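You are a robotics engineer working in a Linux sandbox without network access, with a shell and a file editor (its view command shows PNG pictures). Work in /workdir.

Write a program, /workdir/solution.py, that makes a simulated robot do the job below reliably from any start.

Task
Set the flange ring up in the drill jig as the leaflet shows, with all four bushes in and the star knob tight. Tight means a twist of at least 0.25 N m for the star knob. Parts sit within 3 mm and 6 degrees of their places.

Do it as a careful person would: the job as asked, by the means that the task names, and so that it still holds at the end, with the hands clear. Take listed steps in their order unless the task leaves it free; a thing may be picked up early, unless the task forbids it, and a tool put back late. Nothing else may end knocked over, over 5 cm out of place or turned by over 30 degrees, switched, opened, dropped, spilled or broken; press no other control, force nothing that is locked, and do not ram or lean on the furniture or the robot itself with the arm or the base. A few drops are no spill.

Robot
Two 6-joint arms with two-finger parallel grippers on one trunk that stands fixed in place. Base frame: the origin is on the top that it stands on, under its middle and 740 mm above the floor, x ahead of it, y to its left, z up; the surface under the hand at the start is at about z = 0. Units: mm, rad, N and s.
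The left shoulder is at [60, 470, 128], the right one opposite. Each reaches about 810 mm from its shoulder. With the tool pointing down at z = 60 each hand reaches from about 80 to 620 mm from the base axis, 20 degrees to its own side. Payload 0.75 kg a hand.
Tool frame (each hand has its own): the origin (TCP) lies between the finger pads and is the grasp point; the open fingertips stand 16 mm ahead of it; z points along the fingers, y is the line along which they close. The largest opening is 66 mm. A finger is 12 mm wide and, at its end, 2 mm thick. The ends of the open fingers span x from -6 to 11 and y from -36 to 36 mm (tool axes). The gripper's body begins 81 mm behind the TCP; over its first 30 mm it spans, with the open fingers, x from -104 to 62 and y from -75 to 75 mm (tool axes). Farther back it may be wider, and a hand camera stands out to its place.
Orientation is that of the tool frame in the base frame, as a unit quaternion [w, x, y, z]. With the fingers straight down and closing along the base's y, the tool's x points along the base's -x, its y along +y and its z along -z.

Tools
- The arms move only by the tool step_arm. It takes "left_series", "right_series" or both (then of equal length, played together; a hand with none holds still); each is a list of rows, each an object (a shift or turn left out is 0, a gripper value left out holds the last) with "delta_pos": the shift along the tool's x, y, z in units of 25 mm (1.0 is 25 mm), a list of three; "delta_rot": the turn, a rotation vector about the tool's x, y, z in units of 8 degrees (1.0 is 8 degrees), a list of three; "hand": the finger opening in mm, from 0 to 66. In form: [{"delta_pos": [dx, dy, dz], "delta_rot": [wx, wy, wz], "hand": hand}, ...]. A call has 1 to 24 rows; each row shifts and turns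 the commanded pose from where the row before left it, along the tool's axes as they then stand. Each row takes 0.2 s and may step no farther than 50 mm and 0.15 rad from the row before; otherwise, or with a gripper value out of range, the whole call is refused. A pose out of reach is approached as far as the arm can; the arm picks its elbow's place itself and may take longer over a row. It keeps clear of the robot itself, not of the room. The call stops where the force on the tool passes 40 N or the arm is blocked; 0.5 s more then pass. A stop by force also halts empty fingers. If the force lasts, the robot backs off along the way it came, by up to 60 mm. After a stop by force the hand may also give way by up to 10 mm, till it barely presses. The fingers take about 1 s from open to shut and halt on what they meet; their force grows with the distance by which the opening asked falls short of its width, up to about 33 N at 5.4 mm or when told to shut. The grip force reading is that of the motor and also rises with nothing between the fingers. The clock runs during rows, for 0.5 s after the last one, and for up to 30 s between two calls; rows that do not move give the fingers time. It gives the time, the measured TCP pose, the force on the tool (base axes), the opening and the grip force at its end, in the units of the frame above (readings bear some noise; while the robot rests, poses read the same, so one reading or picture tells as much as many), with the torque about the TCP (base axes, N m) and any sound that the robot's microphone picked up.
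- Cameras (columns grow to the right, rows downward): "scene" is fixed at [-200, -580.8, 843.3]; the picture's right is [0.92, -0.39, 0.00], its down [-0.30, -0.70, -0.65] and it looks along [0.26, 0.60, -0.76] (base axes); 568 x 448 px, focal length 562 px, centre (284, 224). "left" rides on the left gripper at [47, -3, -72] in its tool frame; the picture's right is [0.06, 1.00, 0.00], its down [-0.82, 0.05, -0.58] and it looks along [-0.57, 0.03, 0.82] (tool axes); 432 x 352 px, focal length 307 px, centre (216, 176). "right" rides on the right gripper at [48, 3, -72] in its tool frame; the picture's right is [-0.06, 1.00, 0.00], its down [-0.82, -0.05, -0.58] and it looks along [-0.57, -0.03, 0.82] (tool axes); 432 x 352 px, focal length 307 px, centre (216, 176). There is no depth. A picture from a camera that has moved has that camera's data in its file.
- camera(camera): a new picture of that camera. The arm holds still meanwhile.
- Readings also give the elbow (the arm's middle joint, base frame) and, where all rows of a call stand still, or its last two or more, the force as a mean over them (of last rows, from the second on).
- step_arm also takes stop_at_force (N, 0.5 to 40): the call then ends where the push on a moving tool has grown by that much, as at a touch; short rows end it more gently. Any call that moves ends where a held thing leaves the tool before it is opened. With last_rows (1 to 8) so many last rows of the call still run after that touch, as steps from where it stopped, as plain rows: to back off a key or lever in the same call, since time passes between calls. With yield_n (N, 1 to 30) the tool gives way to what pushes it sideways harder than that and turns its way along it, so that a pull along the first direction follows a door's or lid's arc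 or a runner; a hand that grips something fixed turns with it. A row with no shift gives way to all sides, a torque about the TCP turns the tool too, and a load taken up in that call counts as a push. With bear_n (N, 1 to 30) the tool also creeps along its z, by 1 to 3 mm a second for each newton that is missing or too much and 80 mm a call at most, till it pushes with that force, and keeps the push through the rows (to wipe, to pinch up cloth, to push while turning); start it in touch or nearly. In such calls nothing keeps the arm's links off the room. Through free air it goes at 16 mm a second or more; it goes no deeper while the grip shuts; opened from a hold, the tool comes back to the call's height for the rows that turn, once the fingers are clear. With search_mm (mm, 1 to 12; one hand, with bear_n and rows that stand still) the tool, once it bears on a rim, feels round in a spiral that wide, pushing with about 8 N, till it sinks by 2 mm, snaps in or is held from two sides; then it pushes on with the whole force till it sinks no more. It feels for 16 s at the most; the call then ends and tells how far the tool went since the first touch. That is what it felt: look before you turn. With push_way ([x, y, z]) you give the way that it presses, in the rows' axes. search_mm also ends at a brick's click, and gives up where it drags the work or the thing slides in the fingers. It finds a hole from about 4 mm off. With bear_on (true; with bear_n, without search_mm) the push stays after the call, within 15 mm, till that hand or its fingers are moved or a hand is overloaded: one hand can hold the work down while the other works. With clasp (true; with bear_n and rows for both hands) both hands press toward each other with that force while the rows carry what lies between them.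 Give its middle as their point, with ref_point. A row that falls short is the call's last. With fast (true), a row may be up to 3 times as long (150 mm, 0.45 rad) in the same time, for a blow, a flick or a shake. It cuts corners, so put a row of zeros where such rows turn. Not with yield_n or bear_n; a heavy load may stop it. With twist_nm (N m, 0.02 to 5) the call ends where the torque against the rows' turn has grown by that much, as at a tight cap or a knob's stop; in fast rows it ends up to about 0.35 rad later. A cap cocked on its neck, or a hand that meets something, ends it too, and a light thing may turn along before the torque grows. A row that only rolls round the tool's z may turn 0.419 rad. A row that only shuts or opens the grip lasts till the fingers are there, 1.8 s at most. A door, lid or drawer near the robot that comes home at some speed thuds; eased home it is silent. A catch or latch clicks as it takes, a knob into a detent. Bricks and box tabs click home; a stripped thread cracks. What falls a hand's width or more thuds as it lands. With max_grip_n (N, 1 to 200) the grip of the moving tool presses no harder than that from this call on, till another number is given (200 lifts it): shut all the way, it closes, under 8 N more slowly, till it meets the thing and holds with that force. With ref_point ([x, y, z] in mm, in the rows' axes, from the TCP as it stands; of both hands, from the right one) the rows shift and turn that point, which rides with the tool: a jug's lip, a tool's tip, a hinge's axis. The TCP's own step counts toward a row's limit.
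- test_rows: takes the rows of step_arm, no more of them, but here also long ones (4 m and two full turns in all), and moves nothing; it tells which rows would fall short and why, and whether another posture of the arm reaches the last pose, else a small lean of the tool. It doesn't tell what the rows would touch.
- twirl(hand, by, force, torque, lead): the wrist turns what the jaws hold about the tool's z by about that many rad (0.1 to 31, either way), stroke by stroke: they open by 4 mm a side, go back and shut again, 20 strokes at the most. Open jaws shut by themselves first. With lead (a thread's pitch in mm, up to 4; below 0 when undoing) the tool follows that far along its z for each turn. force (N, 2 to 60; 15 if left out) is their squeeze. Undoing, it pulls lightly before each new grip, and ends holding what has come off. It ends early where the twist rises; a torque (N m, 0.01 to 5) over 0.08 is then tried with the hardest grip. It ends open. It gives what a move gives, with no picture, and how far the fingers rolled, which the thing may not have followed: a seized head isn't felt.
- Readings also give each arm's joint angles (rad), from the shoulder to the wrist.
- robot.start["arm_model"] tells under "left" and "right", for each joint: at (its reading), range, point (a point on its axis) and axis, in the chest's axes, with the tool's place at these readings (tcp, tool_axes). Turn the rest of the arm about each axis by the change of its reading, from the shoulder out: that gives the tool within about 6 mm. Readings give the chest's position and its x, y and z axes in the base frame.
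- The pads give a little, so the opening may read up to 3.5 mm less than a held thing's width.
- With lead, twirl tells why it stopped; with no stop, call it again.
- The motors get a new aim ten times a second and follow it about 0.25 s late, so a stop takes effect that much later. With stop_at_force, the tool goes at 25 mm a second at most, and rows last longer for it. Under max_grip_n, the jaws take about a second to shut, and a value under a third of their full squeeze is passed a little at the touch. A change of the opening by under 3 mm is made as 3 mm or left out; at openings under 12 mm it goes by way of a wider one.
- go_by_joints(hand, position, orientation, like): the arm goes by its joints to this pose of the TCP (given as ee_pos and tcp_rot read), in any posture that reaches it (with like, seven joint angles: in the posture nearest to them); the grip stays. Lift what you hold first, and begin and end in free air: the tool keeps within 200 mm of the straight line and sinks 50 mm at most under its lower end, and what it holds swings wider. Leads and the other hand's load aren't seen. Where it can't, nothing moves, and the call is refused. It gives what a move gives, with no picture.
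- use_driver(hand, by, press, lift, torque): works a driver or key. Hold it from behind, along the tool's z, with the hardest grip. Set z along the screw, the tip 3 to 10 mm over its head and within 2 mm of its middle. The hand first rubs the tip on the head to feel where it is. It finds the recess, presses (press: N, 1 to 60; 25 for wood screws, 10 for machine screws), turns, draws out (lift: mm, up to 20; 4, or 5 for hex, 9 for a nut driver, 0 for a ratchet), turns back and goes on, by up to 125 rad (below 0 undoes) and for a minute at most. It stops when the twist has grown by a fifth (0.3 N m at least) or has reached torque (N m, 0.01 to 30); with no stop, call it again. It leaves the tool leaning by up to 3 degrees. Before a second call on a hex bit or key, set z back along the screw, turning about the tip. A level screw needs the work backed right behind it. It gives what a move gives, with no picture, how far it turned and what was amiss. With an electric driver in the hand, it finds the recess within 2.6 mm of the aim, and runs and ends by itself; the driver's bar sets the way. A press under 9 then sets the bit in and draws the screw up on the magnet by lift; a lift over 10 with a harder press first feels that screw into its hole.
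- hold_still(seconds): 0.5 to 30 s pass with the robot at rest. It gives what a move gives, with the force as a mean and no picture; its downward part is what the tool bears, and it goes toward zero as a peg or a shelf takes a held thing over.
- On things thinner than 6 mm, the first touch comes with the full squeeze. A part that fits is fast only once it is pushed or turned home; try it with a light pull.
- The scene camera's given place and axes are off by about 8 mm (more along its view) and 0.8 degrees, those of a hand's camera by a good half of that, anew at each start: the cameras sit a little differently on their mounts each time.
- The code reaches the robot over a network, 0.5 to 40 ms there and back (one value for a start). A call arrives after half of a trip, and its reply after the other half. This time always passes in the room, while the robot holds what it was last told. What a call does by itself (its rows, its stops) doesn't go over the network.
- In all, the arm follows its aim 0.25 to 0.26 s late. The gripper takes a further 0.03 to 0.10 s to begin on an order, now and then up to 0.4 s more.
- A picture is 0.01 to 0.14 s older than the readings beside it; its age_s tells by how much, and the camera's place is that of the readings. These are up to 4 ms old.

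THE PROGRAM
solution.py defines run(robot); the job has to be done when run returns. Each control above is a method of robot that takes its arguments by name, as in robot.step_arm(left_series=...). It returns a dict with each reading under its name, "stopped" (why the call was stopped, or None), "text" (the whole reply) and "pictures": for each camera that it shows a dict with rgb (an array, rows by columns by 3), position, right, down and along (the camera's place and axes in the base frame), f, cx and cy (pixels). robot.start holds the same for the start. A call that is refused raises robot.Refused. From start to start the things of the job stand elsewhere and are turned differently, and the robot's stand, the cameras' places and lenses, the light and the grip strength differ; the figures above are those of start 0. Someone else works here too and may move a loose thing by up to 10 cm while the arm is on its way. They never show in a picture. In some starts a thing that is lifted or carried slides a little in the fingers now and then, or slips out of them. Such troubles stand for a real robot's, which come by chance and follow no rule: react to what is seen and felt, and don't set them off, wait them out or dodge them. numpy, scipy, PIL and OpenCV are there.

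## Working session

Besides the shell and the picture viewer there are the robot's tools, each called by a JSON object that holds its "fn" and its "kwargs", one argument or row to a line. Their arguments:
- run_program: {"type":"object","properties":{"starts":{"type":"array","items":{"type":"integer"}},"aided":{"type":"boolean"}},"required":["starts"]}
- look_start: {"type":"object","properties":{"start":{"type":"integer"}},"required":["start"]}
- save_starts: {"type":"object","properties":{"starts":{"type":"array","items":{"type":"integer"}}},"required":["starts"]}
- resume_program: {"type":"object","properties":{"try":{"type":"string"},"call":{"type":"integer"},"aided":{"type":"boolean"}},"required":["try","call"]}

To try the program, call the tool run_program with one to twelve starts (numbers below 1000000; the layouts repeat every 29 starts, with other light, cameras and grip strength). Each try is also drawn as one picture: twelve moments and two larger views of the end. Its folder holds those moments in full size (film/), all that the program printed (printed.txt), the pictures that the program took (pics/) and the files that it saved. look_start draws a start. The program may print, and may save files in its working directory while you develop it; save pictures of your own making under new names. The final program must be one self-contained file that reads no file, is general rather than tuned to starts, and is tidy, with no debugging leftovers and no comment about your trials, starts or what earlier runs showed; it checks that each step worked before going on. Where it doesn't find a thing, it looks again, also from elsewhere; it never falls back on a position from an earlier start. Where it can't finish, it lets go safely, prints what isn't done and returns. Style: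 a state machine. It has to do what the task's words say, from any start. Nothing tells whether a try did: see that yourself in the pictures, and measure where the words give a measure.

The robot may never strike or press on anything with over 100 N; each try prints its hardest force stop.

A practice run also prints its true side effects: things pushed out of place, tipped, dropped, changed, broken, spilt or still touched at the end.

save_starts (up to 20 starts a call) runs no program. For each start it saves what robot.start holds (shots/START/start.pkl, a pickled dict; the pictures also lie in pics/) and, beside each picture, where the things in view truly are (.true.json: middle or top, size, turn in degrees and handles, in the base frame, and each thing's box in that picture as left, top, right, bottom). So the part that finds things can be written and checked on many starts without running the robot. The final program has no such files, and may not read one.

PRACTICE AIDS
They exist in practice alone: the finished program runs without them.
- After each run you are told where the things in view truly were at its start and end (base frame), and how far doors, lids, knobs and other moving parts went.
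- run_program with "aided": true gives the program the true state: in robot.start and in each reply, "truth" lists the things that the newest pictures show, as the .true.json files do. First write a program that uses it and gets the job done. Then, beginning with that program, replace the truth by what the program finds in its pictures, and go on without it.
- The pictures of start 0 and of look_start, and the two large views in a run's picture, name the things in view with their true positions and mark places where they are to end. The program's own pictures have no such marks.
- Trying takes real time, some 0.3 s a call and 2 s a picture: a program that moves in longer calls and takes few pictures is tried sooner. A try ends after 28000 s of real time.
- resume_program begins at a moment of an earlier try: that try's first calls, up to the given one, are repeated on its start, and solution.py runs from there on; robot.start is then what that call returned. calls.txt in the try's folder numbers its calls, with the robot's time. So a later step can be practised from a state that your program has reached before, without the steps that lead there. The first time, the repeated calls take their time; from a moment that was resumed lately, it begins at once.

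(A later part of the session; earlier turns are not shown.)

View /workdir/tmp/a.png

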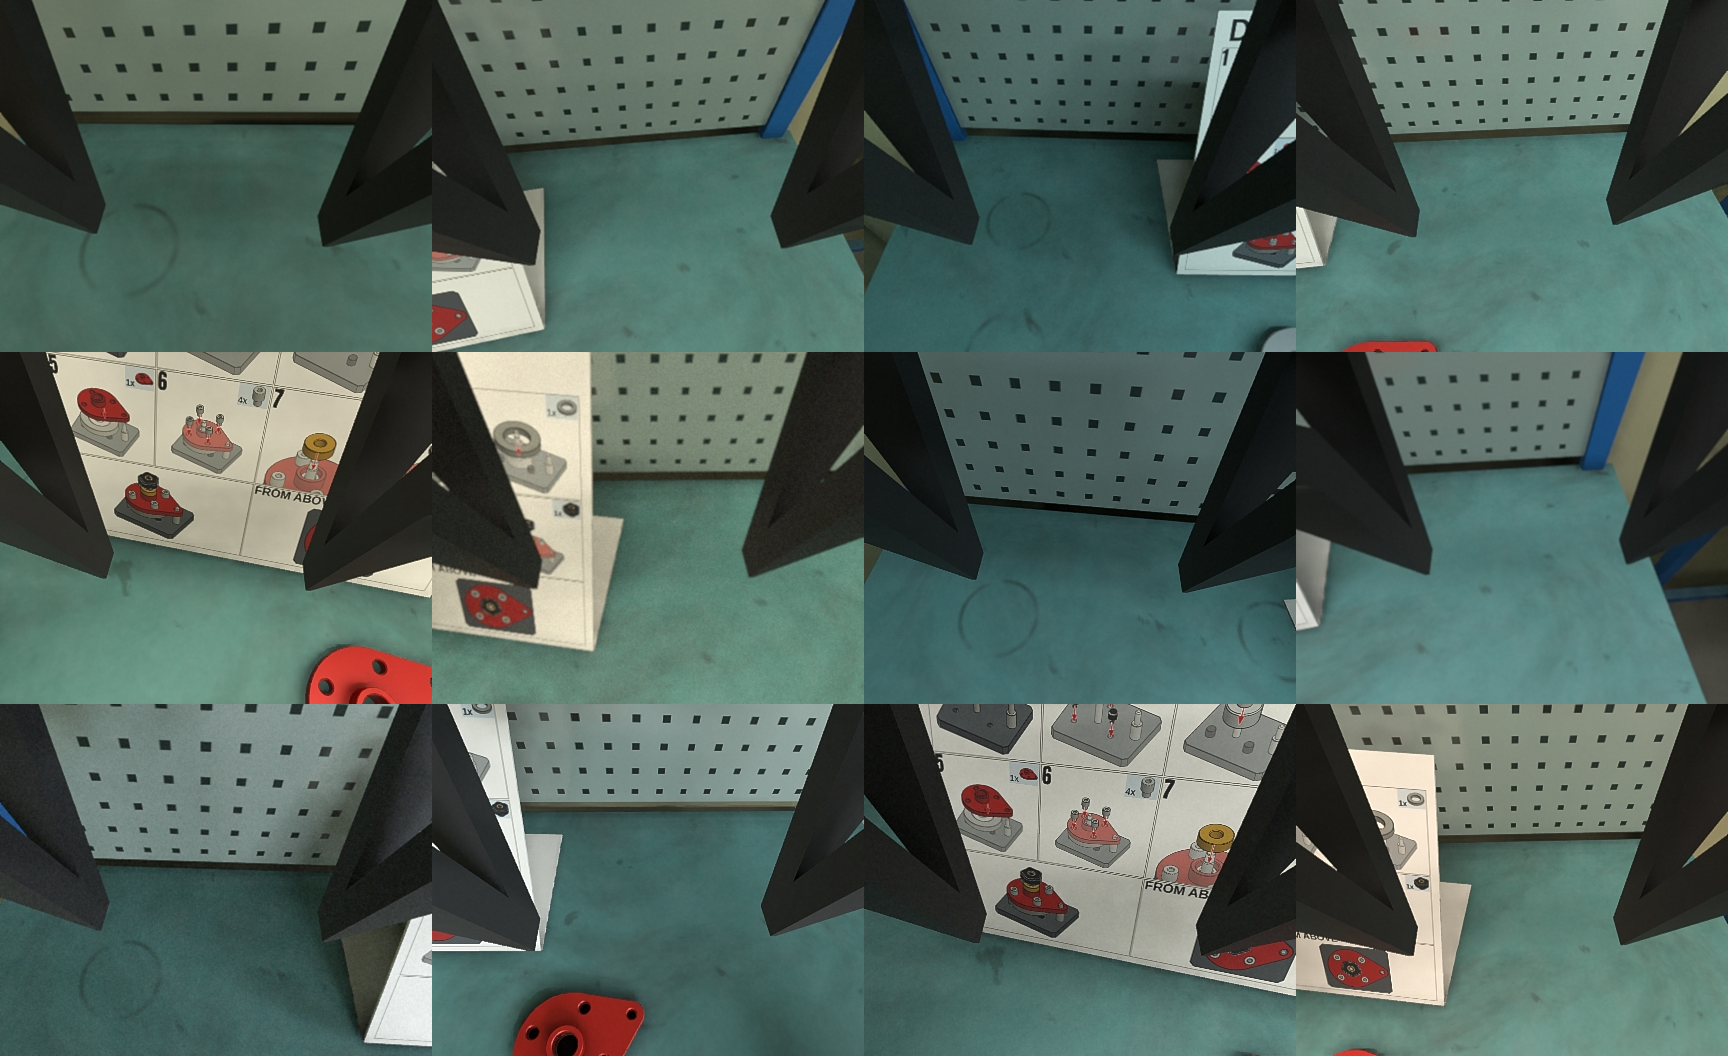

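```bash
cd /workdir; cat > solution.py <<'E'
import numpy as np, pickle, os, sys
from scipy.spatial.transform import Rotation as Rot

def Q(q): return Rot.from_quat([q[1],q[2],q[3],q[0]]).as_matrix()
def toQ(R):
    q=Rot.from_matrix(R).as_quat(); return [q[3],q[0],q[1],q[2]]
DOWN=np.diag([-1.,1,-1])
def ori(yaw,pitch=0):
    return Rot.from_euler('ZY',[yaw,-pitch],degrees=True).as_matrix()@DOWN

class Arm:
    def __init__(s,robot,h):
        s.r=robot;s.h=h;s.last=robot.start
        s.p=np.array(s.last[h+'_ee_pos']);s.R=Q(s.last[h+'_tcp_rot'])
    def move(s,p,R,hand=None,step=40,**kw):
        p=np.array(p,float)
        rv=Rot.from_matrix(s.R.T@R).as_rotvec()
        n=int(max(1,np.ceil(np.linalg.norm(p-s.p)/step),np.ceil(np.linalg.norm(rv)/0.14)))
        rows=[];Rc=s.R
        for i in range(n):
            row={'delta_pos':list(Rc.T@(p-s.p)/n/25),'delta_rot':list(np.degrees(rv/n)/8)}
            if hand is not None: row['hand']=hand
            rows.append(row);Rc=Rc@Rot.from_rotvec(rv/n).as_matrix()
        for i in range(0,n,24):
            s.last=s.r.step_arm(**{s.h+'_series':rows[i:i+24]},**kw)
        s.p=p;s.R=R
        m=np.array(s.last[s.h+'_ee_pos']);Rm=Q(s.last[s.h+'_tcp_rot'])
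        print('move',p,'err',(m-p).round(1),np.degrees(Rot.from_matrix(Rm@R.T).as_rotvec()).round(2),s.last['stopped'],s.last['time_s'],list(s.last['pictures']),s.last[s.h+'_wrist_force'])
        return s.last

def run(robot):
    print(os.getcwd(),os.listdir('.'),[m for m in dir(robot) if not m.startswith('_')])
    L=Arm(robot,'left')
    log=[]
    def shot():
        r=robot.camera(camera='left');log.append(r);return r
    r=L.move([290,124,290],ori(0,20));print(r['text'])
    r=shot();print(r['text'],list(r))
    for y in (270,175,75,-25):
        L.move([400,y,235],ori(0,20));shot()
        L.move([370,y,175],ori(0,20));shot()
    for y in (225,25):
        L.move([330,y,110],ori(0,20));shot()
    L.move([250,100,200],ori(0,0));shot()
    for i in range(3):
        L.move([250,100,200],ori(0,0))
    pickle.dump(log,open('log.pkl','wb'))
E
```

```text
(no output)
```

{"fn": "run_program", "kwargs": {
  "starts": [0],
  "aided": true
}}

```text
start 0: the program ran to its end; ended at 17 s after 27 calls; force stops 0; side effects: none; picture: runs/004_start0/film.png
truly, at the start (base frame, mm): jig base middle [155.0, 47.0, 47.0], turned -90.0 degrees; rest button middle [52.0, 333.0, 17.0], turned -103.0 degrees; rest button middle [41.0, 286.0, 17.0], turned -103.0 degrees; rest button middle [31.0, 240.0, 17.0], turned -103.0 degrees; centring boss middle [164.0, 194.0, 25.0], turned -85.0 degrees; flange ring middle [262.0, 366.0, 8.0], turned -90.0 degrees; bush plate middle [279.0, -181.0, 14.0], turned -74.0 degrees; drill bush middle [78.0, -167.0, 18.0], turned -92.0 degrees; drill bush middle [76.0, -215.0, 18.0], turned -92.0 degrees; drill bush middle [74.0, -263.0, 18.0], turned -92.0 degrees; drill bush middle [73.0, -311.0, 18.0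], turned -92.0 degrees; thrust collar middle [169.0, -130.0, 6.0], turned -64.0 degrees; star knob middle [148.0, -248.0, 14.0], turned -79.0 degrees; leaflet middle [485.0, 124.0, 133.0], turned -91.0 degrees; bush stand middle [75.0, -239.0, 8.0], turned -92.0 degrees; button stand middle [41.0, 286.0, 8.0], turned -103.0 degrees
truly, at the end (base frame, mm): jig base middle [155.0, 47.0, 47.0], turned -90.0 degrees; rest button middle [52.0, 333.0, 17.0], turned -103.0 degrees; rest button middle [41.0, 286.0, 17.0], turned -103.0 degrees; rest button middle [31.0, 240.0, 17.0], turned -103.0 degrees; centring boss middle [164.0, 194.0, 25.0], turned -85.0 degrees; flange ring middle [262.0, 366.0, 8.0], turned -90.0 degrees; bush plate middle [279.0, -181.0, 14.0], turned -74.0 degrees; drill bush middle [78.0, -167.0, 18.0], turned -92.0 degrees; drill bush middle [76.0, -215.0, 18.0], turned -92.0 degrees; drill bush middle [74.0, -263.0, 18.0], turned -92.0 degrees; drill bush middle [73.0, -311.0, 18.0], turned -92.0 degrees; thrust collar middle [169.0, -130.0, 6.0], turned -64.0 degrees; star knob middle [148.0, -248.0, 14.0], turned -79.0 degrees; leaflet middle [485.0, 124.0, 133.0], turned -91.0 degrees; button stand middle [41.0, 286.0, 8.0], turned -103.0 degrees; bush stand middle [75.0, -239.0, 8.0], turned -92.0 degrees
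/workdir/runs/004_start0 ['.link', 'solution.py', 'printed.txt', 'pics'] ['Refused', 'start']
move [290. 124. 290.] err [ 1.1 -2.2 -3.2] [0.41 0.55 0.31] None 1.2 [] [1.9, -2.8, 1.8]
time_s: 1.2
left_ee_pos: [291.1, 121.8, 286.8]
left_tcp_rot: [0.169, -0.002, 0.986, 0.004]
left_wrist_force: [1.9, -2.8, 1.8]
left_torque: [-0.01, 0.02, 0.04]
left_finger_gap: 65.9
left_gripper_force: 0.0
left_joint angles: [1.131, 0.11, 0.0, 1.276, -0.311, 1.614, 1.098]
left_elbow: [98.9, 386.9, 420.1]
right_ee_pos: [391.0, -351.4, 279.4]
right_tcp_rot: [-0.005, 0.0, 1.0, -0.003]
right_wrist_force: [-1.2, -0.5, -1.7]
right_torque: [0.0, -0.09, -0.04]
right_finger_gap: 65.9
right_gripper_force: 0.0
right_joint angles: [0.346, -0.003, 0.0, 1.405, -0.002, 1.754, 0.344]
right_elbow: [115.0, -450.1, 427.9]
left joints allow a turn about the tool's z of: [4.014, -1.92]
chest position: [-0.0, 0.1, 127.9]
chest axes: [[1.0, 0.0, 0.0], [0.0, 1.0, 0.0], [0.0, 0.0, 1.0]]
taken ['stopped', 'text', 'taken', 'truth', 'pictures']
move [400. 270. 235.] err [ 2.1 -2.4 -4.2] [-0.02  0.77  0.11] None 2.7 [] [3.1, -3.0, 1.1]
move [370. 270. 175.] err [ 2.2  0.4 -4. ] [-0.15  0.77  0.21] None 3.6 [] [3.7, -1.7, 0.8]
move [400. 175. 235.] err [-0.6  4.4  1.4] [-0.7  -0.04 -0.01] None 4.7 [] [-2.3, 3.4, -2.1]
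move [370. 175. 175.] err [ 3.4 -1.4 -6. ] [0.43 0.89 0.19] None 5.6 [] [3.2, -2.9, 0.6]
move [400.  75. 235.] err [-0.1  5.1  4.4] [-0.64 -0.15  0.35] None 6.9 [] [-3.2, 4.2, -2.6]
move [370.  75. 175.] err [ 2.2 -1.5 -9.3] [0.9  0.77 0.16] None 7.9 [] [3.3, -4.3, 0.5]
move [400. -25. 235.] err [-9.  27.9 -9.8] [-0.62 -0.04  0.24] None 9.3 [] [-1.4, 2.0, 0.3]
move [370. -25. 175.] err [ -8.3  25.  -28. ] [1.26 0.77 0.11] None 10.4 [] [3.3, -6.7, 0.8]
move [330. 225. 110.] err [-10.5  23.  -18.3] [-0.15  0.42  0.21] None 12.3 [] [2.1, -3.2, 0.5]
move [330.  25. 110.] err [-7.2 31.  -9.2] [-0.23 -0.39 -0.04] None 13.8 [] [-1.5, 2.6, -0.3]
move [250. 100. 200.] err [ -6.5  22.6 -21.3] [ 0.46 -0.23  0.11] None 15.2 [] [1.4, -2.4, 1.3]
move [250. 100. 200.] err [ -7.6  23.4 -21.4] [0.57 0.11 0.23] None 15.9 [] [1.6, -3.1, 0.6]
move [250. 100. 200.] err [ -7.6  23.5 -21.4] [0.57 0.11 0.23] None 16.6 [] [1.9, -2.8, 0.5]
move [250. 100. 200.] err [ -7.6  23.7 -21.4] [0.57 0.11 0.23] None 17.3 [] [1.2, -2.7, 0.3]
```

```bash
cd /workdir; ls runs/004_start0 runs/004_start0/pics runs/004_start0/film; cat runs/004_start0/calls.txt | head -8; cat > dev/mont.py <<'E'
import sys
from PIL import Image, ImageDraw
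def mont(files,out,cols=3,scale=1.5,rot=True):
    ims=[Image.open(f).convert('RGB') for f in files]
    ims=[(i.rotate(180) if rot and i.size==(432,352) else i) for i in ims]
    w=int(max(i.size[0] for i in ims)*scale);h=int(max(i.size[1] for i in ims)*scale)
    M=Image.new('RGB',(w*cols,h*((len(ims)+cols-1)//cols)))
    for k,i in enumerate(ims):
        i=i.resize((int(i.size[0]*scale),int(i.size[1]*scale)),Image.LANCZOS)
        ImageDraw.Draw(i).text((3,3),files[k].split('/')[-1],fill=(255,255,0))
        M.paste(i,(w*(k%cols),h*(k//cols)))
    M.save(out)
if __name__=='__main__':
    mont(sys.argv[4:],sys.argv[1],int(sys.argv[2]),float(sys.argv[3]))
E
python3 dev/mont.py tmp/a.png 3 1.5 $(ls runs/004_start0/pics/*left.png | sed -n 2,10p)
```

```text
runs/004_start0:
calls.txt
film
film.png
log.pkl
pics
printed.txt
solution.py

runs/004_start0/film:
00_0s.png
01_0s.png
02_6s.png
03_6s.png
04_6s.png
05_6s.png
06_12s.png
07_12s.png
08_12s.png
09_12s.png
10_17s.png
11_17s.png

runs/004_start0/pics:
000_left.json
000_left.png
000_right.json
000_right.png
000_scene.json
000_scene.png
002_left.json
002_left.png
004_left.json
004_left.png
006_left.json
006_left.png
008_left.json
008_left.png
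011_left.json
011_left.png
013_left.json
013_left.png
015_left.json
015_left.png
017_left.json
017_left.png
019_left.json
019_left.png
022_left.json
022_left.png
024_left.json
024_left.png
026_left.json
026_left.png
1 1.2 s step_arm
2 1.2 s camera
3 2.7 s step_arm
4 2.7 s camera
5 3.6 s step_arm
6 3.6 s camera
7 4.7 s step_arm
8 4.7 s camera
```

View /workdir/tmp/a.png

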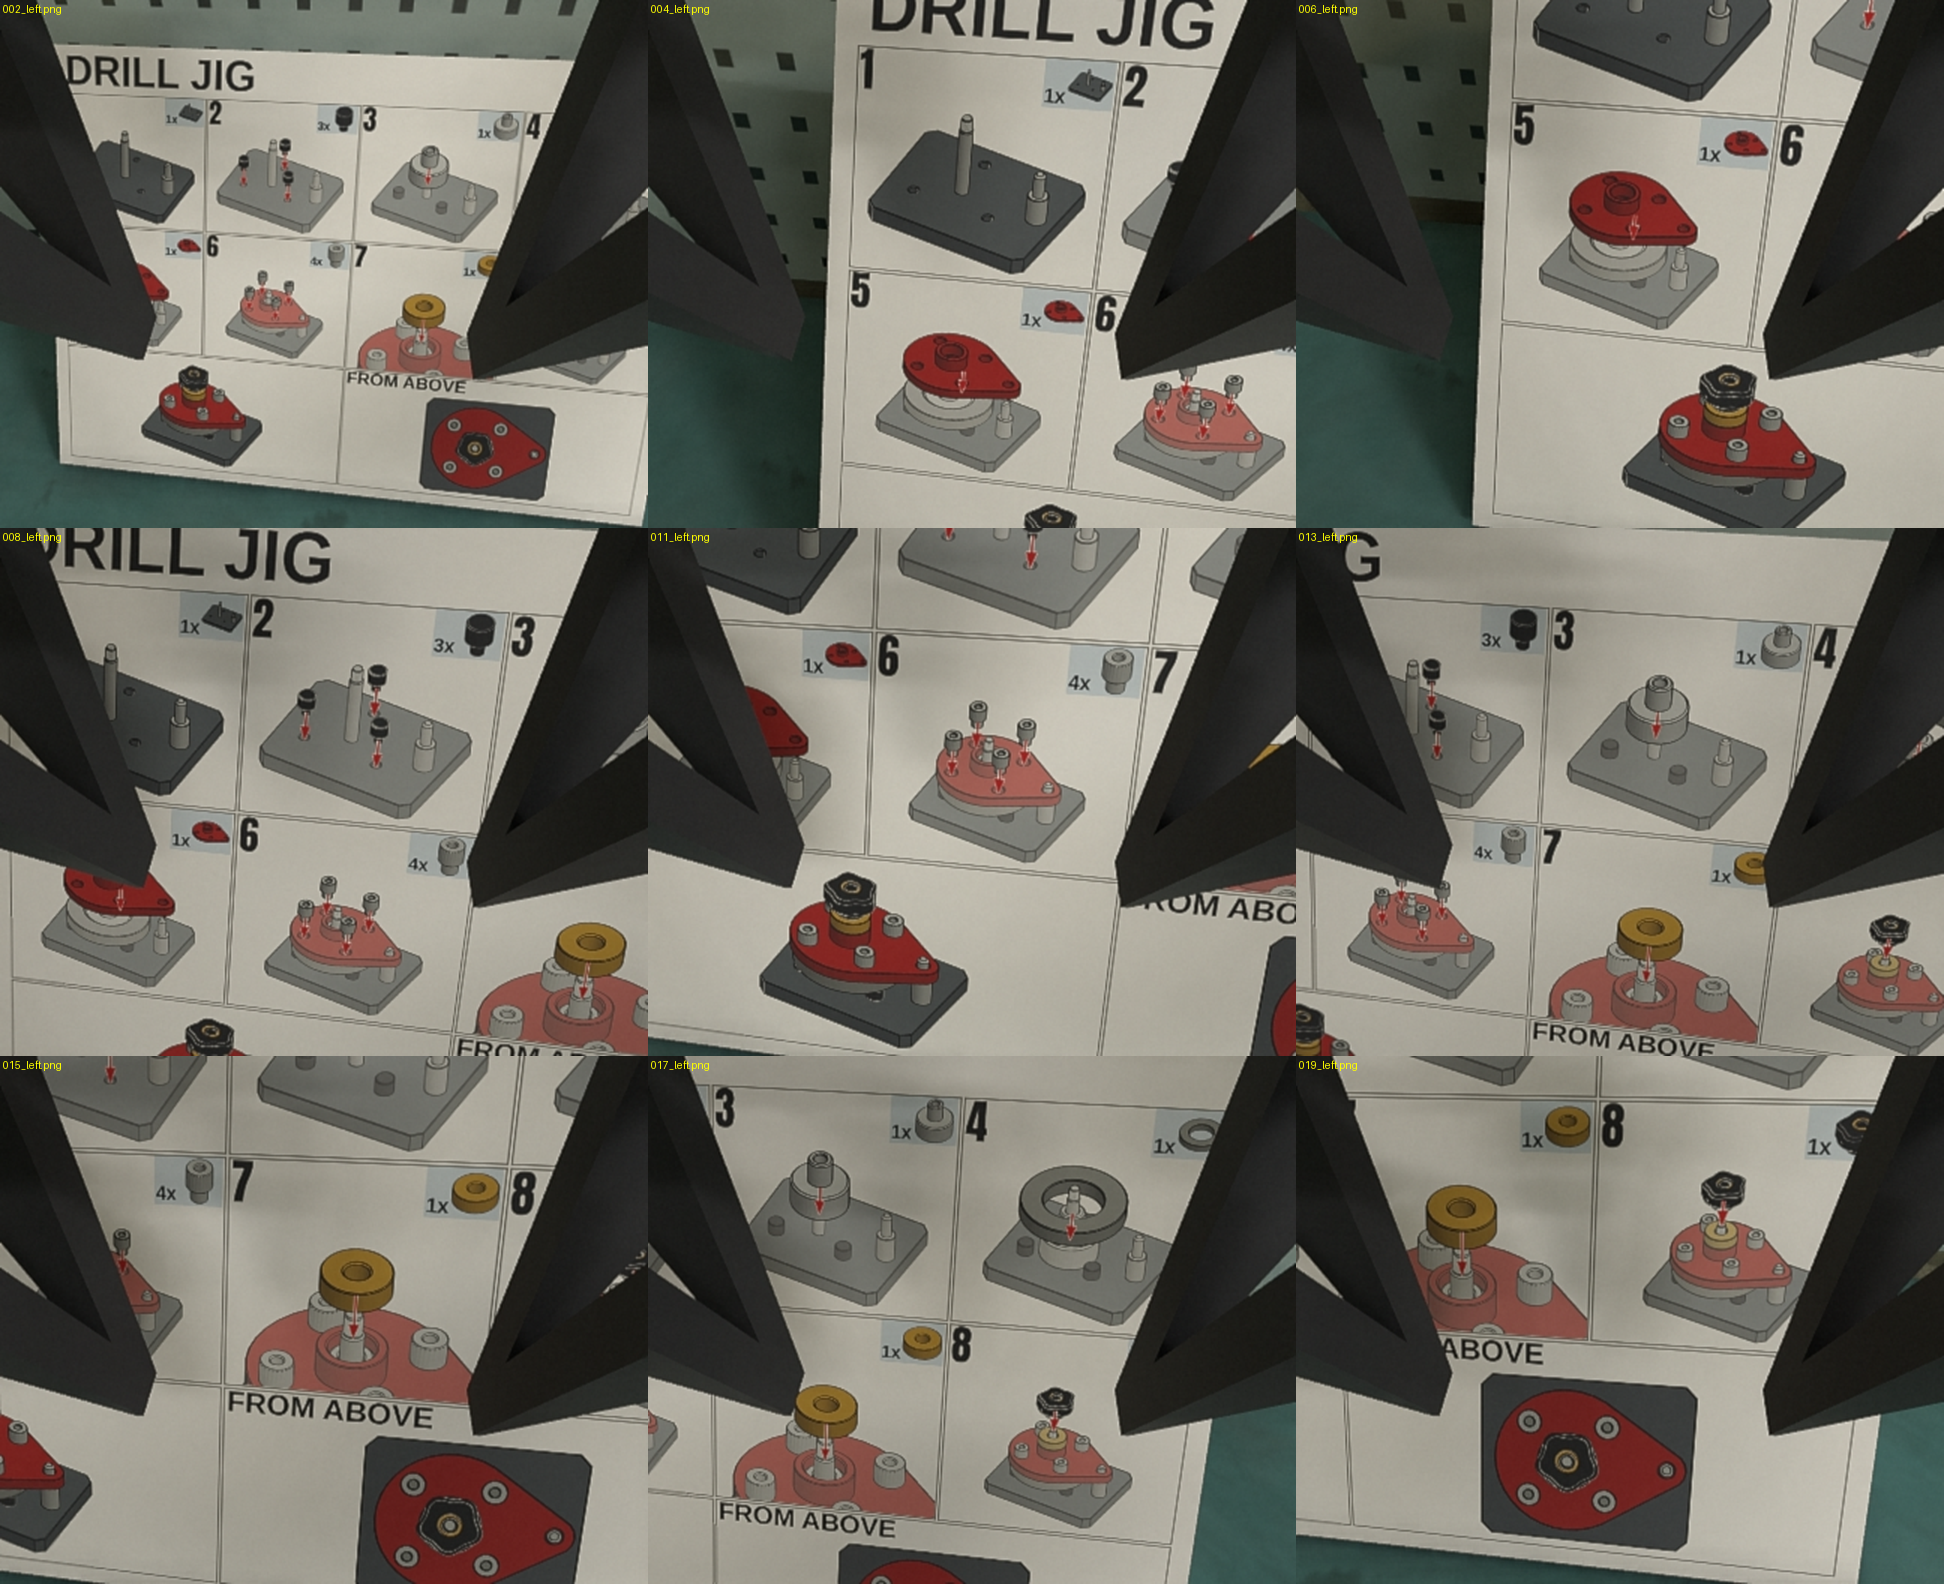

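```bash
cd /workdir; cat > dev/probe_base.py <<'E'
import numpy as np, pickle, os, sys
from scipy.spatial.transform import Rotation as Rot
np.set_printoptions(precision=2,suppress=True,linewidth=200)
def Q(q): return Rot.from_quat([q[1],q[2],q[3],q[0]]).as_matrix()
def toQ(R):
    q=Rot.from_matrix(R).as_quat(); return [q[3],q[0],q[1],q[2]]
DOWN=np.diag([-1.,1,-1])
def ori(yaw,pitch=0):
    return Rot.from_euler('ZY',[yaw,-pitch],degrees=True).as_matrix()@DOWN
SH={'left':np.array([60,470,128.]),'right':np.array([60,-470,128.])}
UP=np.hypot(300,59.55);UPA=np.arctan2(59.55,300);FORE=300.;HAND=199.7
FL=np.array([[0,0,1.],[0,1,0],[-1,0,0]])
def rx(a): c,s=np.cos(a),np.sin(a);return np.array([[1,0,0],[0,c,-s],[0,s,c]])
def ry(a): c,s=np.cos(a),np.sin(a);return np.array([[c,0,s],[0,1,0],[-s,0,c]])
def rz(a): c,s=np.cos(a),np.sin(a);return np.array([[c,-s,0],[s,c,0],[0,0,1]])
def fk(h,q):
    A=rz(q[0]);e=SH[h]+A@ry(q[1]+UPA)@[0,0,UP]
    B=A@ry(q[1]+q[2]-np.pi/2);w=e+B[:,0]*FORE
    C=B@rx(q[3])@ry(q[4])@rx(q[5])
    return w+C[:,0]*HAND,C@FL
def ik(h,p,R):
    w=p-R[:,2]*HAND-SH[h];a=np.arctan2(w[1],w[0]);r=np.hypot(w[0],w[1]);d=np.linalg.norm(w)
    if d>UP+FORE-4: return None
    s=np.arctan2(r,w[2])-np.arccos((UP**2+d*d-FORE**2)/(2*UP*d))
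    e=np.pi-np.arccos((UP**2+FORE**2-d*d)/(2*UP*FORE))
    q1=s-UPA;q2=e+UPA
    M=(rz(a)@ry(q1+q2-np.pi/2)).T@R@FL.T
    return np.array([a,q1,q2,np.arctan2(M[1,0],-M[2,0]),np.arccos(M[0,0]),np.arctan2(M[0,1],M[0,2])])
LOG=[]
class Arm:
    def __init__(s,robot,h):
        s.r=robot;s.h=h;s.last=robot.start
        s.p=np.array(s.last[h+'_ee_pos']);s.R=Q(s.last[h+'_tcp_rot'])
    def meas(s): return np.array(s.last[s.h+'_ee_pos']),Q(s.last[s.h+'_tcp_rot'])
    def rows(s,p,R,hand=None,step=40,n=1):
        p=np.array(p,float)
        rv=Rot.from_matrix(s.R.T@R).as_rotvec()
        n=int(max(n,np.ceil(np.linalg.norm(p-s.p)/step),np.ceil(np.linalg.norm(rv)/0.14)))
        rows=[];Rc=s.R
        for i in range(n):
            row={'delta_pos':list(Rc.T@(p-s.p)/n/25),'delta_rot':list(np.degrees(rv/n)/8)}
            if hand is not None: row['hand']=hand
            rows.append(row);Rc=Rc@Rot.from_rotvec(rv/n).as_matrix()
        s.p=p;s.R=R
        return rows
    def play(s,rows,quiet=False,**kw):
        for i in range(0,len(rows),24):
            s.last=s.r.step_arm(**{s.h+'_series':rows[i:i+24]},**kw)
        return s.note(quiet)
    def note(s,quiet=False):
        m,Rm=s.meas()
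        LOG.append(dict(kind='move',h=s.h,p=s.p,R=s.R,r=s.last))
        if not quiet: print(s.h,s.p,'err',(m-s.p).round(1),np.degrees(Rot.from_matrix(Rm@s.R.T).as_rotvec()).round(2),s.last['stopped'],s.last['time_s'],s.last[s.h+'_wrist_force'],s.last[s.h+'_finger_gap'])
        return s.last
    def move(s,p,R,hand=None,step=40,n=1,quiet=False,**kw):
        if ik(s.h,np.array(p,float),R) is None:
            print('unreachable',p);return None
        return s.play(s.rows(p,R,hand,step,n),quiet,**kw)
    def goto(s,p,R):
        s.last=s.r.go_by_joints(hand=s.h,position=list(map(float,p)),orientation=toQ(R));s.p=np.array(p,float);s.R=R
        return s.note()
    def shot(s,tag=''):
        r=s.r.camera(camera=s.h);LOG.append(dict(kind='pic',h=s.h,r=r,last=s.last,tag=tag));return r
    def view(s,target,yaw,pitch,dist,tag=''):
        R=ori(yaw,pitch);d=R@np.array([-.5,0,.866])
        p=np.array(target)-d*dist-R@[47,0,-72]
        if s.move(p,R,quiet=True) is not None: s.shot(tag)
def save(): pickle.dump(LOG,open('log.pkl','wb'))
E
cat dev/probe_base.py > solution.py; cat >> solution.py <<'E'
def run(robot):
    T={t['name']:t for t in robot.start['truth']}
    L=Arm(robot,'left');R=Arm(robot,'right')
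    L.goto([330,400,220],ori(0));R.goto([330,-400,220],ori(0))
    for name,dist,z in [('jig base',260,20),('button stand',150,16),('centring boss',160,25),('flange ring',170,8),('bush plate',190,10),('bush stand',150,16),('thrust collar',120,6),('star knob',135,14)]:
        c=np.array(T[name]['centre']);c[2]=z
        for A in ([L,R] if name=='jig base' else [L if c[1]>0 else R]):
            az=np.degrees(np.arctan2(*(c-SH[A.h])[1::-1]))
            A.move([c[0],c[1]+np.sign(SH[A.h][1])*40,170],ori(az/2),quiet=True)
            for yaw,pitch,k in [(az/2,0,1),(0,0,1),(az*.8,0,1),(az/2,-20,1.1),(az/2,20,1.2)]:
                A.view(c,yaw,pitch,dist*k,name)
            A.move(np.r_[A.p[:2],190],ori(az/2),quiet=True)
            A.move([300,np.sign(SH[A.h][1])*350,200],ori(0))
    save()
E
python3 - <<'E'
import sys;sys.path.insert(0,'dev')
from probe_base import *
for s in range(4):
    d=pickle.load(open(f'shots/{s}/start.pkl','rb'))
    for h in('left','right'):
        np.set_printoptions(precision=3)
        print(ik(h,np.array(d[h+'_ee_pos']),Q(d[h+'_tcp_rot'])),d[h+'_joint angles'])
for s in range(29):
    d=pickle.load(open(f'shots/{s}/start.pkl','rb'))
    o=[]
    for h in('left','right'):
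        p=d['pictures'][h];R=Q(d[h+'_tcp_rot'])
        o+=[(R.T@(p['position']-d[h+'_ee_pos'])).round(1),R.T@p['along'],R.T@p['right']]
    print(s,*o)
E
```

```text
[-1.103  0.694  0.465 -0.001  1.999 -1.101] [1.103, 0.696, 0.0, 0.459, 0.0, 2.002, 1.1]
[ 0.346 -0.004  1.405 -0.003  1.75   0.345] [0.346, -0.003, 0.0, 1.405, -0.002, 1.751, 0.344]
[-0.623 -0.276  1.575 -0.     1.849 -0.623] [0.621, -0.276, 0.0, 1.574, 0.002, 1.85, 0.621]
[-0.001 -0.069  1.729  0.002  1.489  0.003] [0.0, -0.068, 0.0, 1.728, 0.002, 1.492, 0.002]
[-0.002 -0.068  1.732  0.002  1.49  -0.004] [0.002, -0.066, 0.0, 1.731, -0.002, 1.491, 0.002]
[ 0.391 -0.158  1.404 -0.003  1.905  0.386] [0.389, -0.159, 0.0, 1.407, -0.002, 1.904, 0.386]
[-0.002 -0.341  1.605  0.002  1.886 -0.003] [0.002, -0.34, 0.0, 1.604, -0.002, 1.887, 0.002]
[ 0.632 -0.196  1.458  0.002  1.886  0.63 ] [0.632, -0.195, 0.0, 1.457, 0.003, 1.887, 0.63]
0 [ 48.2  -2.5 -70.6] [-0.575  0.035  0.817] [ 0.061  0.998 -0.   ] [ 46.9   2.2 -70.6] [-0.574 -0.032  0.818] [-0.058  0.998 -0.001]
1 [ 47.1  -2.1 -70.6] [-0.573  0.034  0.819] [0.06  0.998 0.001] [ 48.    2.2 -70.7] [-0.572 -0.034  0.819] [-0.058  0.998  0.001]
2 [ 46.8  -2.2 -70.4] [-0.573  0.034  0.819] [0.06  0.998 0.   ] [ 48.7   2.5 -70.4] [-0.574 -0.033  0.818] [-0.06   0.998 -0.001]
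3 [ 48.6  -3.5 -70. ] [-0.573  0.033  0.819] [0.058 0.998 0.   ] [ 46.6   3.4 -70.8] [-0.572 -0.034  0.82 ] [-0.061  0.998 -0.   ]
4 [ 46.5  -2.5 -70.5] [-0.575  0.034  0.817] [ 0.059  0.998 -0.   ] [ 48.4   3.1 -70.6] [-0.575 -0.035  0.817] [-0.06   0.998  0.   ]
5 [ 47.5  -3.4 -70.7] [-0.575  0.033  0.818] [0.058 0.998 0.   ] [ 47.6   4.  -70.7] [-0.575 -0.036  0.818] [-0.061  0.998  0.001]
6 [ 47.6  -3.5 -70.6] [-0.573  0.033  0.819] [0.059 0.998 0.001] [ 47.    3.6 -70.8] [-0.574 -0.034  0.818] [-0.061  0.998 -0.001]
7 [ 46.7  -2.9 -70.5] [-0.576  0.034  0.817] [ 0.058  0.998 -0.   ] [ 48.1   2.9 -70.8] [-0.575 -0.035  0.818] [-0.06   0.998 -0.   ]
8 [ 48.1  -3.6 -70.5] [-0.574  0.034  0.818] [0.061 0.998 0.001] [ 46.8   3.5 -70.8] [-0.572 -0.034  0.82 ] [-0.06   0.998 -0.001]
9 [ 46.8  -2.9 -70.8] [-0.573  0.036  0.819] [ 0.061  0.998 -0.001] [ 48.1   2.8 -71. ] [-0.572 -0.035  0.819] [-0.059  0.998  0.002]
10 [ 48.5  -2.9 -70.6] [-0.574  0.033  0.818] [0.059 0.998 0.002] [ 47.    2.9 -70.9] [-0.576 -0.036  0.817] [-0.06   0.998  0.001]
11 [ 48.4  -3.5 -70.7] [-0.573  0.035  0.819] [ 0.06   0.998 -0.002] [ 46.6   3.4 -70.6] [-0.575 -0.034  0.818] [-0.06   0.998 -0.001]
12 [ 47.3  -2.1 -70.6] [-0.573  0.035  0.819] [ 0.059  0.998 -0.001] [ 48.    2.1 -70.3] [-0.574 -0.035  0.818] [-0.061  0.998  0.   ]
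13 [ 48.1  -3.7 -70.4] [-0.573  0.036  0.818] [ 0.061  0.998 -0.001] [ 46.5   3.1 -70.4] [-0.574 -0.032  0.818] [-0.057  0.998 -0.001]
14 [ 47.1  -3.3 -70.7] [-0.574  0.035  0.818] [ 0.058  0.998 -0.002] [ 47.9   3.6 -70.7] [-0.574 -0.033  0.818] [-0.061  0.998 -0.002]
15 [ 48.2  -3.5 -70.5] [-0.575  0.035  0.818] [0.061 0.998 0.001] [ 46.8   3.6 -70.7] [-0.574 -0.034  0.818] [-0.059  0.998  0.   ]
16 [ 48.3  -2.8 -70.8] [-0.574  0.036  0.818] [ 0.061  0.998 -0.001] [ 46.6   2.6 -70.8] [-0.573 -0.035  0.819] [-0.06   0.998  0.   ]
17 [ 48.5  -3.2 -70.6] [-0.575  0.033  0.818] [0.06  0.998 0.002] [ 46.5   3.1 -70.7] [-0.574 -0.035  0.818] [-0.059  0.998  0.001]
18 [ 48.1  -2.3 -70.5] [-0.574  0.034  0.818] [ 0.058  0.998 -0.001] [ 46.8   2.  -70.6] [-0.576 -0.035  0.817] [-0.061  0.998  0.   ]
19 [ 47.   -2.3 -70.4] [-0.575  0.034  0.817] [0.06  0.998 0.001] [ 48.2   2.5 -70.6] [-0.573 -0.035  0.819] [-0.061  0.998  0.   ]
20 [ 46.7  -2.3 -70.4] [-0.575  0.034  0.818] [0.059 0.998 0.   ] [ 48.4   2.5 -70.8] [-0.574 -0.034  0.818] [-0.06   0.998 -0.001]
21 [ 46.8  -2.6 -70.6] [-0.574  0.034  0.818] [0.06  0.998 0.001] [ 48.1   2.9 -70.7] [-0.573 -0.033  0.819] [-0.06   0.998 -0.001]
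22 [ 47.6  -3.5 -70.8] [-0.573  0.035  0.819] [ 0.061  0.998 -0.   ] [ 47.6   3.4 -71. ] [-0.574 -0.035  0.818] [-0.059  0.998  0.001]
23 [ 46.8  -2.2 -70.6] [-0.574  0.035  0.818] [ 0.06   0.998 -0.001] [ 48.4   2.7 -70.7] [-0.574 -0.035  0.818] [-0.06   0.998  0.   ]
24 [ 48.1  -3.4 -70.5] [-0.575  0.036  0.818] [ 0.06   0.998 -0.002] [ 47.    3.4 -70.9] [-0.572 -0.032  0.82 ] [-0.059  0.998 -0.002]
25 [ 47.2  -3.5 -70.7] [-0.573  0.034  0.819] [0.061 0.998 0.001] [ 47.8   3.6 -70.8] [-0.575 -0.034  0.818] [-0.06   0.998 -0.   ]
26 [ 47.8  -1.9 -70.4] [-0.573  0.036  0.819] [ 0.061  0.998 -0.001] [ 47.3   1.8 -70.9] [-0.574 -0.032  0.818] [-0.058  0.998 -0.001]
27 [ 47.7  -2.1 -70.5] [-0.575  0.034  0.817] [0.061 0.998 0.001] [ 47.8   1.9 -70.8] [-0.574 -0.034  0.818] [-0.059  0.998  0.   ]
28 [ 48.1  -3.1 -70.9] [-0.573  0.035  0.819] [ 0.06   0.998 -0.   ] [ 46.8   3.1 -71. ] [-0.573 -0.033  0.819] [-0.06   0.998 -0.002]
```

{"fn": "run_program", "kwargs": {
  "starts": [20],
  "aided": true
}}

```text
start 20: the program ran to its end; ended at 116 s after 117 calls; force stops 0; side effects: none; picture: runs/005_start20/film.png
truly, at the start (base frame, mm): jig base middle [145.0, 53.0, 47.0], turned 90.0 degrees; rest button middle [274.0, -215.0, 17.0], turned 82.0 degrees; rest button middle [280.0, -167.0, 17.0], turned 82.0 degrees; rest button middle [287.0, -120.0, 17.0], turned 82.0 degrees; centring boss middle [138.0, -119.0, 25.0], turned 100.0 degrees; flange ring middle [134.0, -286.0, 8.0], turned 80.0 degrees; bush plate middle [42.0, 281.0, 14.0], turned 101.0 degrees; drill bush middle [331.0, 165.0, 18.0], turned 92.0 degrees; drill bush middle [330.0, 213.0, 18.0], turned 92.0 degrees; drill bush middle [328.0, 261.0, 18.0], turned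 92.0 degrees; drill bush middle [327.0, 309.0, 18.0], turned 92.0 degrees; thrust collar middle [156.0, 192.0, 6.0], turned 76.0 degrees; star knob middle [168.0, 302.0, 14.0], turned 54.0 degrees; bush stand middle [329.0, 237.0, 8.0], turned 92.0 degrees; button stand middle [280.0, -167.0, 8.0], turned 82.0 degrees
truly, at the end (base frame, mm): jig base middle [145.0, 53.0, 47.0], turned 90.0 degrees; rest button middle [287.0, -120.0, 17.0], turned 82.0 degrees; centring boss middle [138.0, -119.0, 25.0], turned 100.0 degrees; flange ring middle [134.0, -286.0, 8.0], turned 80.0 degrees; bush plate middle [42.0, 281.0, 14.0], turned 101.0 degrees; drill bush middle [331.0, 165.0, 18.0], turned 92.0 degrees; drill bush middle [330.0, 213.0, 18.0], turned 92.0 degrees; drill bush middle [328.0, 261.0, 18.0], turned 92.0 degrees; drill bush middle [327.0, 309.0, 18.0], turned 92.0 degrees; thrust collar middle [156.0, 192.0, 6.0], turned 76.0 degrees; star knob middle [168.0, 302.0, 14.0], turned 54.0 degrees; bush stand middle [329.0, 237.0, 8.0], turned 92.0 degrees; button stand middle [280.0, -167.0, 8.0], turned 82.0 degrees
left [330. 400. 220.] err [ 2.5  0.8 -6.4] [0.46 1.49 0.11] None 1.2 [3.1, 0.5, 1.3] 66.0
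right [ 330. -400.  220.] err [ 4.  -0.2 -6.5] [-0.34  1.03 -0.23] None 2.2 [3.5, 0.3, 0.3] 66.0
left [300. 350. 200.] err [-5.2  1.9 -7.9] [ 0.46  0.92 -0.23] None 16.1 [-2.0, 0.8, -1.1] 66.0
unreachable [122.05  33.48 217.92]
right [ 300. -350.  200.] err [48.6 42.3 -2.2] [-4.36  3.79  6.31] None 29.5 [-3.5, -1.2, -1.1] 66.0
right [ 300. -350.  200.] err [53.1 42.9 -7.6] [-4.82  4.93  6.31] None 40.9 [-1.2, -0.5, -2.4] 66.0
right [ 300. -350.  200.] err [52.2 43.1 -1.3] [-4.25  3.67  6.2 ] None 54.3 [-2.8, -1.6, -1.8] 66.0
right [ 300. -350.  200.] err [53.2 43.5 -6.9] [-4.36  3.79  6.65] None 66.5 [-1.9, -1.4, -1.0] 66.0
left [300. 350. 200.] err [  4.8 -10.6 -17.1] [ 3.78  4.24 -0.57] None 80.5 [-2.5, 0.6, -1.2] 66.0
left [300. 350. 200.] err [  9.6 -13.6 -22.1] [ 3.9   4.01 -0.57] None 90.9 [1.9, -1.6, 0.3] 66.0
left [300. 350. 200.] err [  4.  -15.5 -18.9] [3.55 3.67 0.11] None 103.9 [-3.2, 1.2, -1.4] 66.0
left [300. 350. 200.] err [  7.1 -13.7 -18.5] [ 4.13  4.93 -0.57] None 115.7 [-2.6, 1.0, -1.0] 66.0
```

```bash
cd /workdir; python3 - <<'E'
import sys;sys.path.insert(0,'dev')
from probe_base import *
L=pickle.load(open('runs/005_start20/log.pkl','rb'))
for i,e in enumerate(L):
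    if e['kind']=='move':
        h=e['h'];r=e['r'];m=np.array(r[h+'_ee_pos'])
        extra=[l for l in r['text'].split('\n') if not l.startswith(('time_s','left_','right_','chest','left joints','right joints'))]
        print(i,h,e['p'],m-e['p'],r['stopped'],extra)
print(L[3]['r'].keys(), L[3]['r']['text'])
E
python3 dev/mont.py tmp/a.png 3 1.5 $(ls runs/005_start20/pics/*.png | sed -n 4,12p)
```

```text
0 left [330. 400. 220.] [ 2.5  0.8 -6.4] None []
1 right [ 330. -400.  220.] [ 4.  -0.2 -6.5] None []
2 left [145.  93. 170.] [ 2.4  5.2 -3.2] None []
3 left [ 80.72 105.5  173.16] [  3.78  -2.   -10.56] None []
5 left [ 62.    53.   173.16] [-0.3   3.3  -4.16] None []
7 left [107.04 126.81 173.16] [ -2.34  -0.41 -10.96] None []
9 left [121.67  72.06 217.92] [-2.27  2.54 -6.12] None []
11 left [ 13.17 160.67 168.96] [-0.37 -1.27 -6.86] None []
13 left [ 13.17 160.67 190.  ] [ 1.33  1.13 -3.4 ] None []
14 left [300. 350. 200.] [-5.2  1.9 -7.9] None []
15 right [145.  13. 170.] [ 0.3 -2.5 -7.7] None []
16 right [ 81.78  -0.78 173.16] [  0.02   0.88 -21.36] None []
18 right [ 62.    53.   173.16] [-1.3  -3.   -9.76] None []
20 right [109.42 -21.99 173.16] [ -0.92   3.99 -16.66] None []
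22 right [ 15.35 -57.28 168.96] [ 29.95  10.98 -11.26] None ["right hand out of reach, approached as far as the arm can: row 4 (row 4: the arm would meet the robot's body; short by 25.0 mm and 0.14 rad)"]
24 right [ 15.35 -57.28 190.  ] [24.85  8.08 -5.1 ] None []
25 right [ 300. -350.  200.] [48.6 42.3 -2.2] None []
26 right [ 280. -207.  170.] [32.1 29.1 -9.4] None []
27 right [ 255.05 -179.72   73.9 ] [29.15 23.42 -6.6 ] None []
29 right [ 252.  -167.    73.9] [ 25.5  21.6 -10.8] None []
31 right [ 259.59 -186.17   73.9 ] [ 28.91  27.97 -14.4 ] None []
33 right [ 271.88 -171.14   94.76] [ 27.52  28.24 -11.16] None []
35 right [ 218.44 -198.38   80.11] [ 32.16  22.78 -12.01] None []
37 right [ 218.44 -198.38  190.  ] [34.76 28.88 -9.3 ] None []
38 right [ 300. -350.  200.] [53.1 42.9 -7.6] None []
39 right [ 138. -159.  170.] [33.2 17.3 -6.6] None []
40 right [ 112.26 -139.65   91.56] [27.64 14.15  2.94] None []
42 right [ 105.   -119.     91.56] [24.1   9.3  -4.66] None []
44 right [ 122.5  -148.13   91.56] [ 26.2   13.93 -11.56] None []
46 right [ 129.4  -125.9   114.59] [27.1  13.7  -5.49] None []
48 right [  76.93 -167.99   96.83] [27.97 10.29 -4.63] None []
50 right [  76.93 -167.99  190.  ] [33.57 15.69 -0.5 ] None []
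51 right [ 300. -350.  200.] [52.2 43.1 -1.3] None []
52 right [ 134. -326.  170.] [56.2 26.8  9.7] None []
53 right [ 102.51 -307.27   83.22] [45.89 14.37 13.28] None []
55 right [  96.   -286.     83.22] [41.7   8.1   7.18] None []
57 right [ 111.92 -316.93   83.22] [46.38 15.73  8.18] None []
59 right [ 123.28 -293.24  108.42] [42.62 14.54  6.18] None []
61 right [  61.51 -334.98   87.54] [48.39 10.18 15.06] None []
63 right [  61.51 -334.98  190.  ] [50.89 14.38 10.8 ] None []
64 right [ 300. -350.  200.] [53.2 43.5 -6.9] None []
65 left [ 42. 321. 170.] [ 2.  -0.5  0. ] None []
66 left [  9.71 316.51 102.54] [3.19 2.39 1.86] None []
68 left [ -6.   281.   102.54] [ 1.8   4.9  -2.24] None []
70 left [ 30.67 327.64 102.54] [-1.07 -1.64 -0.84] None []
72 left [ 30.73 293.4  132.09] [-0.73  3.3  -3.49] None []
74 left [-29.22 359.33 104.97] [ 7.12 -6.83  2.53] None ["left hand out of reach, approached as far as the arm can: row 5 (row 5: the arm would meet the robot's body; short by 11.0 mm and 0.087 rad)"]
76 left [-29.22 359.33 190.  ] [12.22 -9.53 -2.  ] None []
77 left [300. 350. 200.] [  4.8 -10.6 -17.1] None []
78 left [329. 277. 170.] [  4.5  -6.7 -22.2] None []
79 left [302.76 246.78  73.9 ] [  6.44  -3.48 -19.5 ] None []
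81 left [301.  237.   73.9] [  2.   -2.5 -24. ] None []
83 left [305.44 252.13  73.9 ] [  3.06  -6.53 -27.4 ] None []
85 left [320.46 240.18  94.76] [  2.04  -5.08 -27.06] None []
87 left [264.26 261.14  80.11] [  4.94  -4.84 -27.21] None []
89 left [264.26 261.14 190.  ] [  3.54 -10.14 -26.7 ] None []
90 left [300. 350. 200.] [  9.6 -13.6 -22.1] None []
91 left [156. 232. 170.] [  8.   -7.5 -16.8] None []
92 left [145.41 199.54  37.92] [  0.69  -4.14 -14.02] None []
94 left [143.   192.    37.92] [ -5.2    0.   -15.42] None []
96 left [148.87 202.87  37.92] [  2.73  -9.27 -16.02] None []
98 left [153.25 193.96  52.26] [  0.25  -2.16 -18.96] None []
100 left [122.19 216.09  46.98] [  2.41  -3.29 -19.38] None []
102 left [122.19 216.09 190.  ] [  8.71 -10.29 -20.4 ] None []
103 left [300. 350. 200.] [  4.  -15.5 -18.9] None []
104 left [168. 342. 170.] [ 11.3 -12.8 -11.2] None []
105 left [150.01 311.82  58.91] [ 1.69 -6.32 -6.91] None []
107 left [147.5  302.    58.91] [  0.8   -1.5  -11.91] None []
109 left [153.71 316.7   58.91] [  1.69  -6.6  -12.91] None []
111 left [162.52 304.99  76.51] [  1.68  -3.39 -13.41] None []
113 left [119.46 328.5   66.54] [ 4.84 -4.9  -6.84] None []
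115 left [119.46 328.5  190.  ] [ 12.14 -10.6  -11.2 ] None []
116 left [300. 350. 200.] [  7.1 -13.7 -18.5] None []
dict_keys(['stopped', 'text', 'time_s', 'left_ee_pos', 'left_tcp_rot', 'left_wrist_force', 'left_torque', 'left_finger_gap', 'left_gripper_force', 'left_joint angles', 'left_elbow', 'right_ee_pos', 'right_tcp_rot', 'right_wrist_force', 'right_torque', 'right_finger_gap', 'right_gripper_force', 'right_joint angles', 'right_elbow', "left joints allow a turn about the tool's z of", 'chest position', 'chest axes', 'truth', 'pictures']) time_s: 5.7
left_ee_pos: [84.5, 103.5, 162.6]
left_tcp_rot: [-0.007, 0.333, 0.943, 0.015]
left_wrist_force: [0.4, -2.5, 0.6]
left_torque: [0.11, -0.05, 0.01]
left_finger_gap: 66.0
left_gripper_force: 0.0
left_joint angles: [1.503, 0.07, 0.0, 1.707, 0.002, 1.4, 0.824]
left_elbow: [64.8, 390.0, 423.1]
right_ee_pos: [332.4, -399.7, 212.9]
right_tcp_rot: [-0.01, 0.001, 1.0, -0.004]
right_wrist_force: [2.7, 0.2, 0.1]
right_torque: [0.07, -0.09, 0.0]
right_finger_gap: 66.0
right_gripper_force: 0.1
right_joint angles: [0.255, -0.241, 0.0, 1.881, -0.002, 1.522, 0.255]
right_elbow: [46.9, -472.9, 434.0]
left joints allow a turn about the tool's z of: [3.84, -2.094]
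chest position: [0.2, -0.0, 128.1]
chest axes: [[1.0, 0.0, 0.0], [0.0, 1.0, 0.0], [0.0, 0.0, 1.0]]
```

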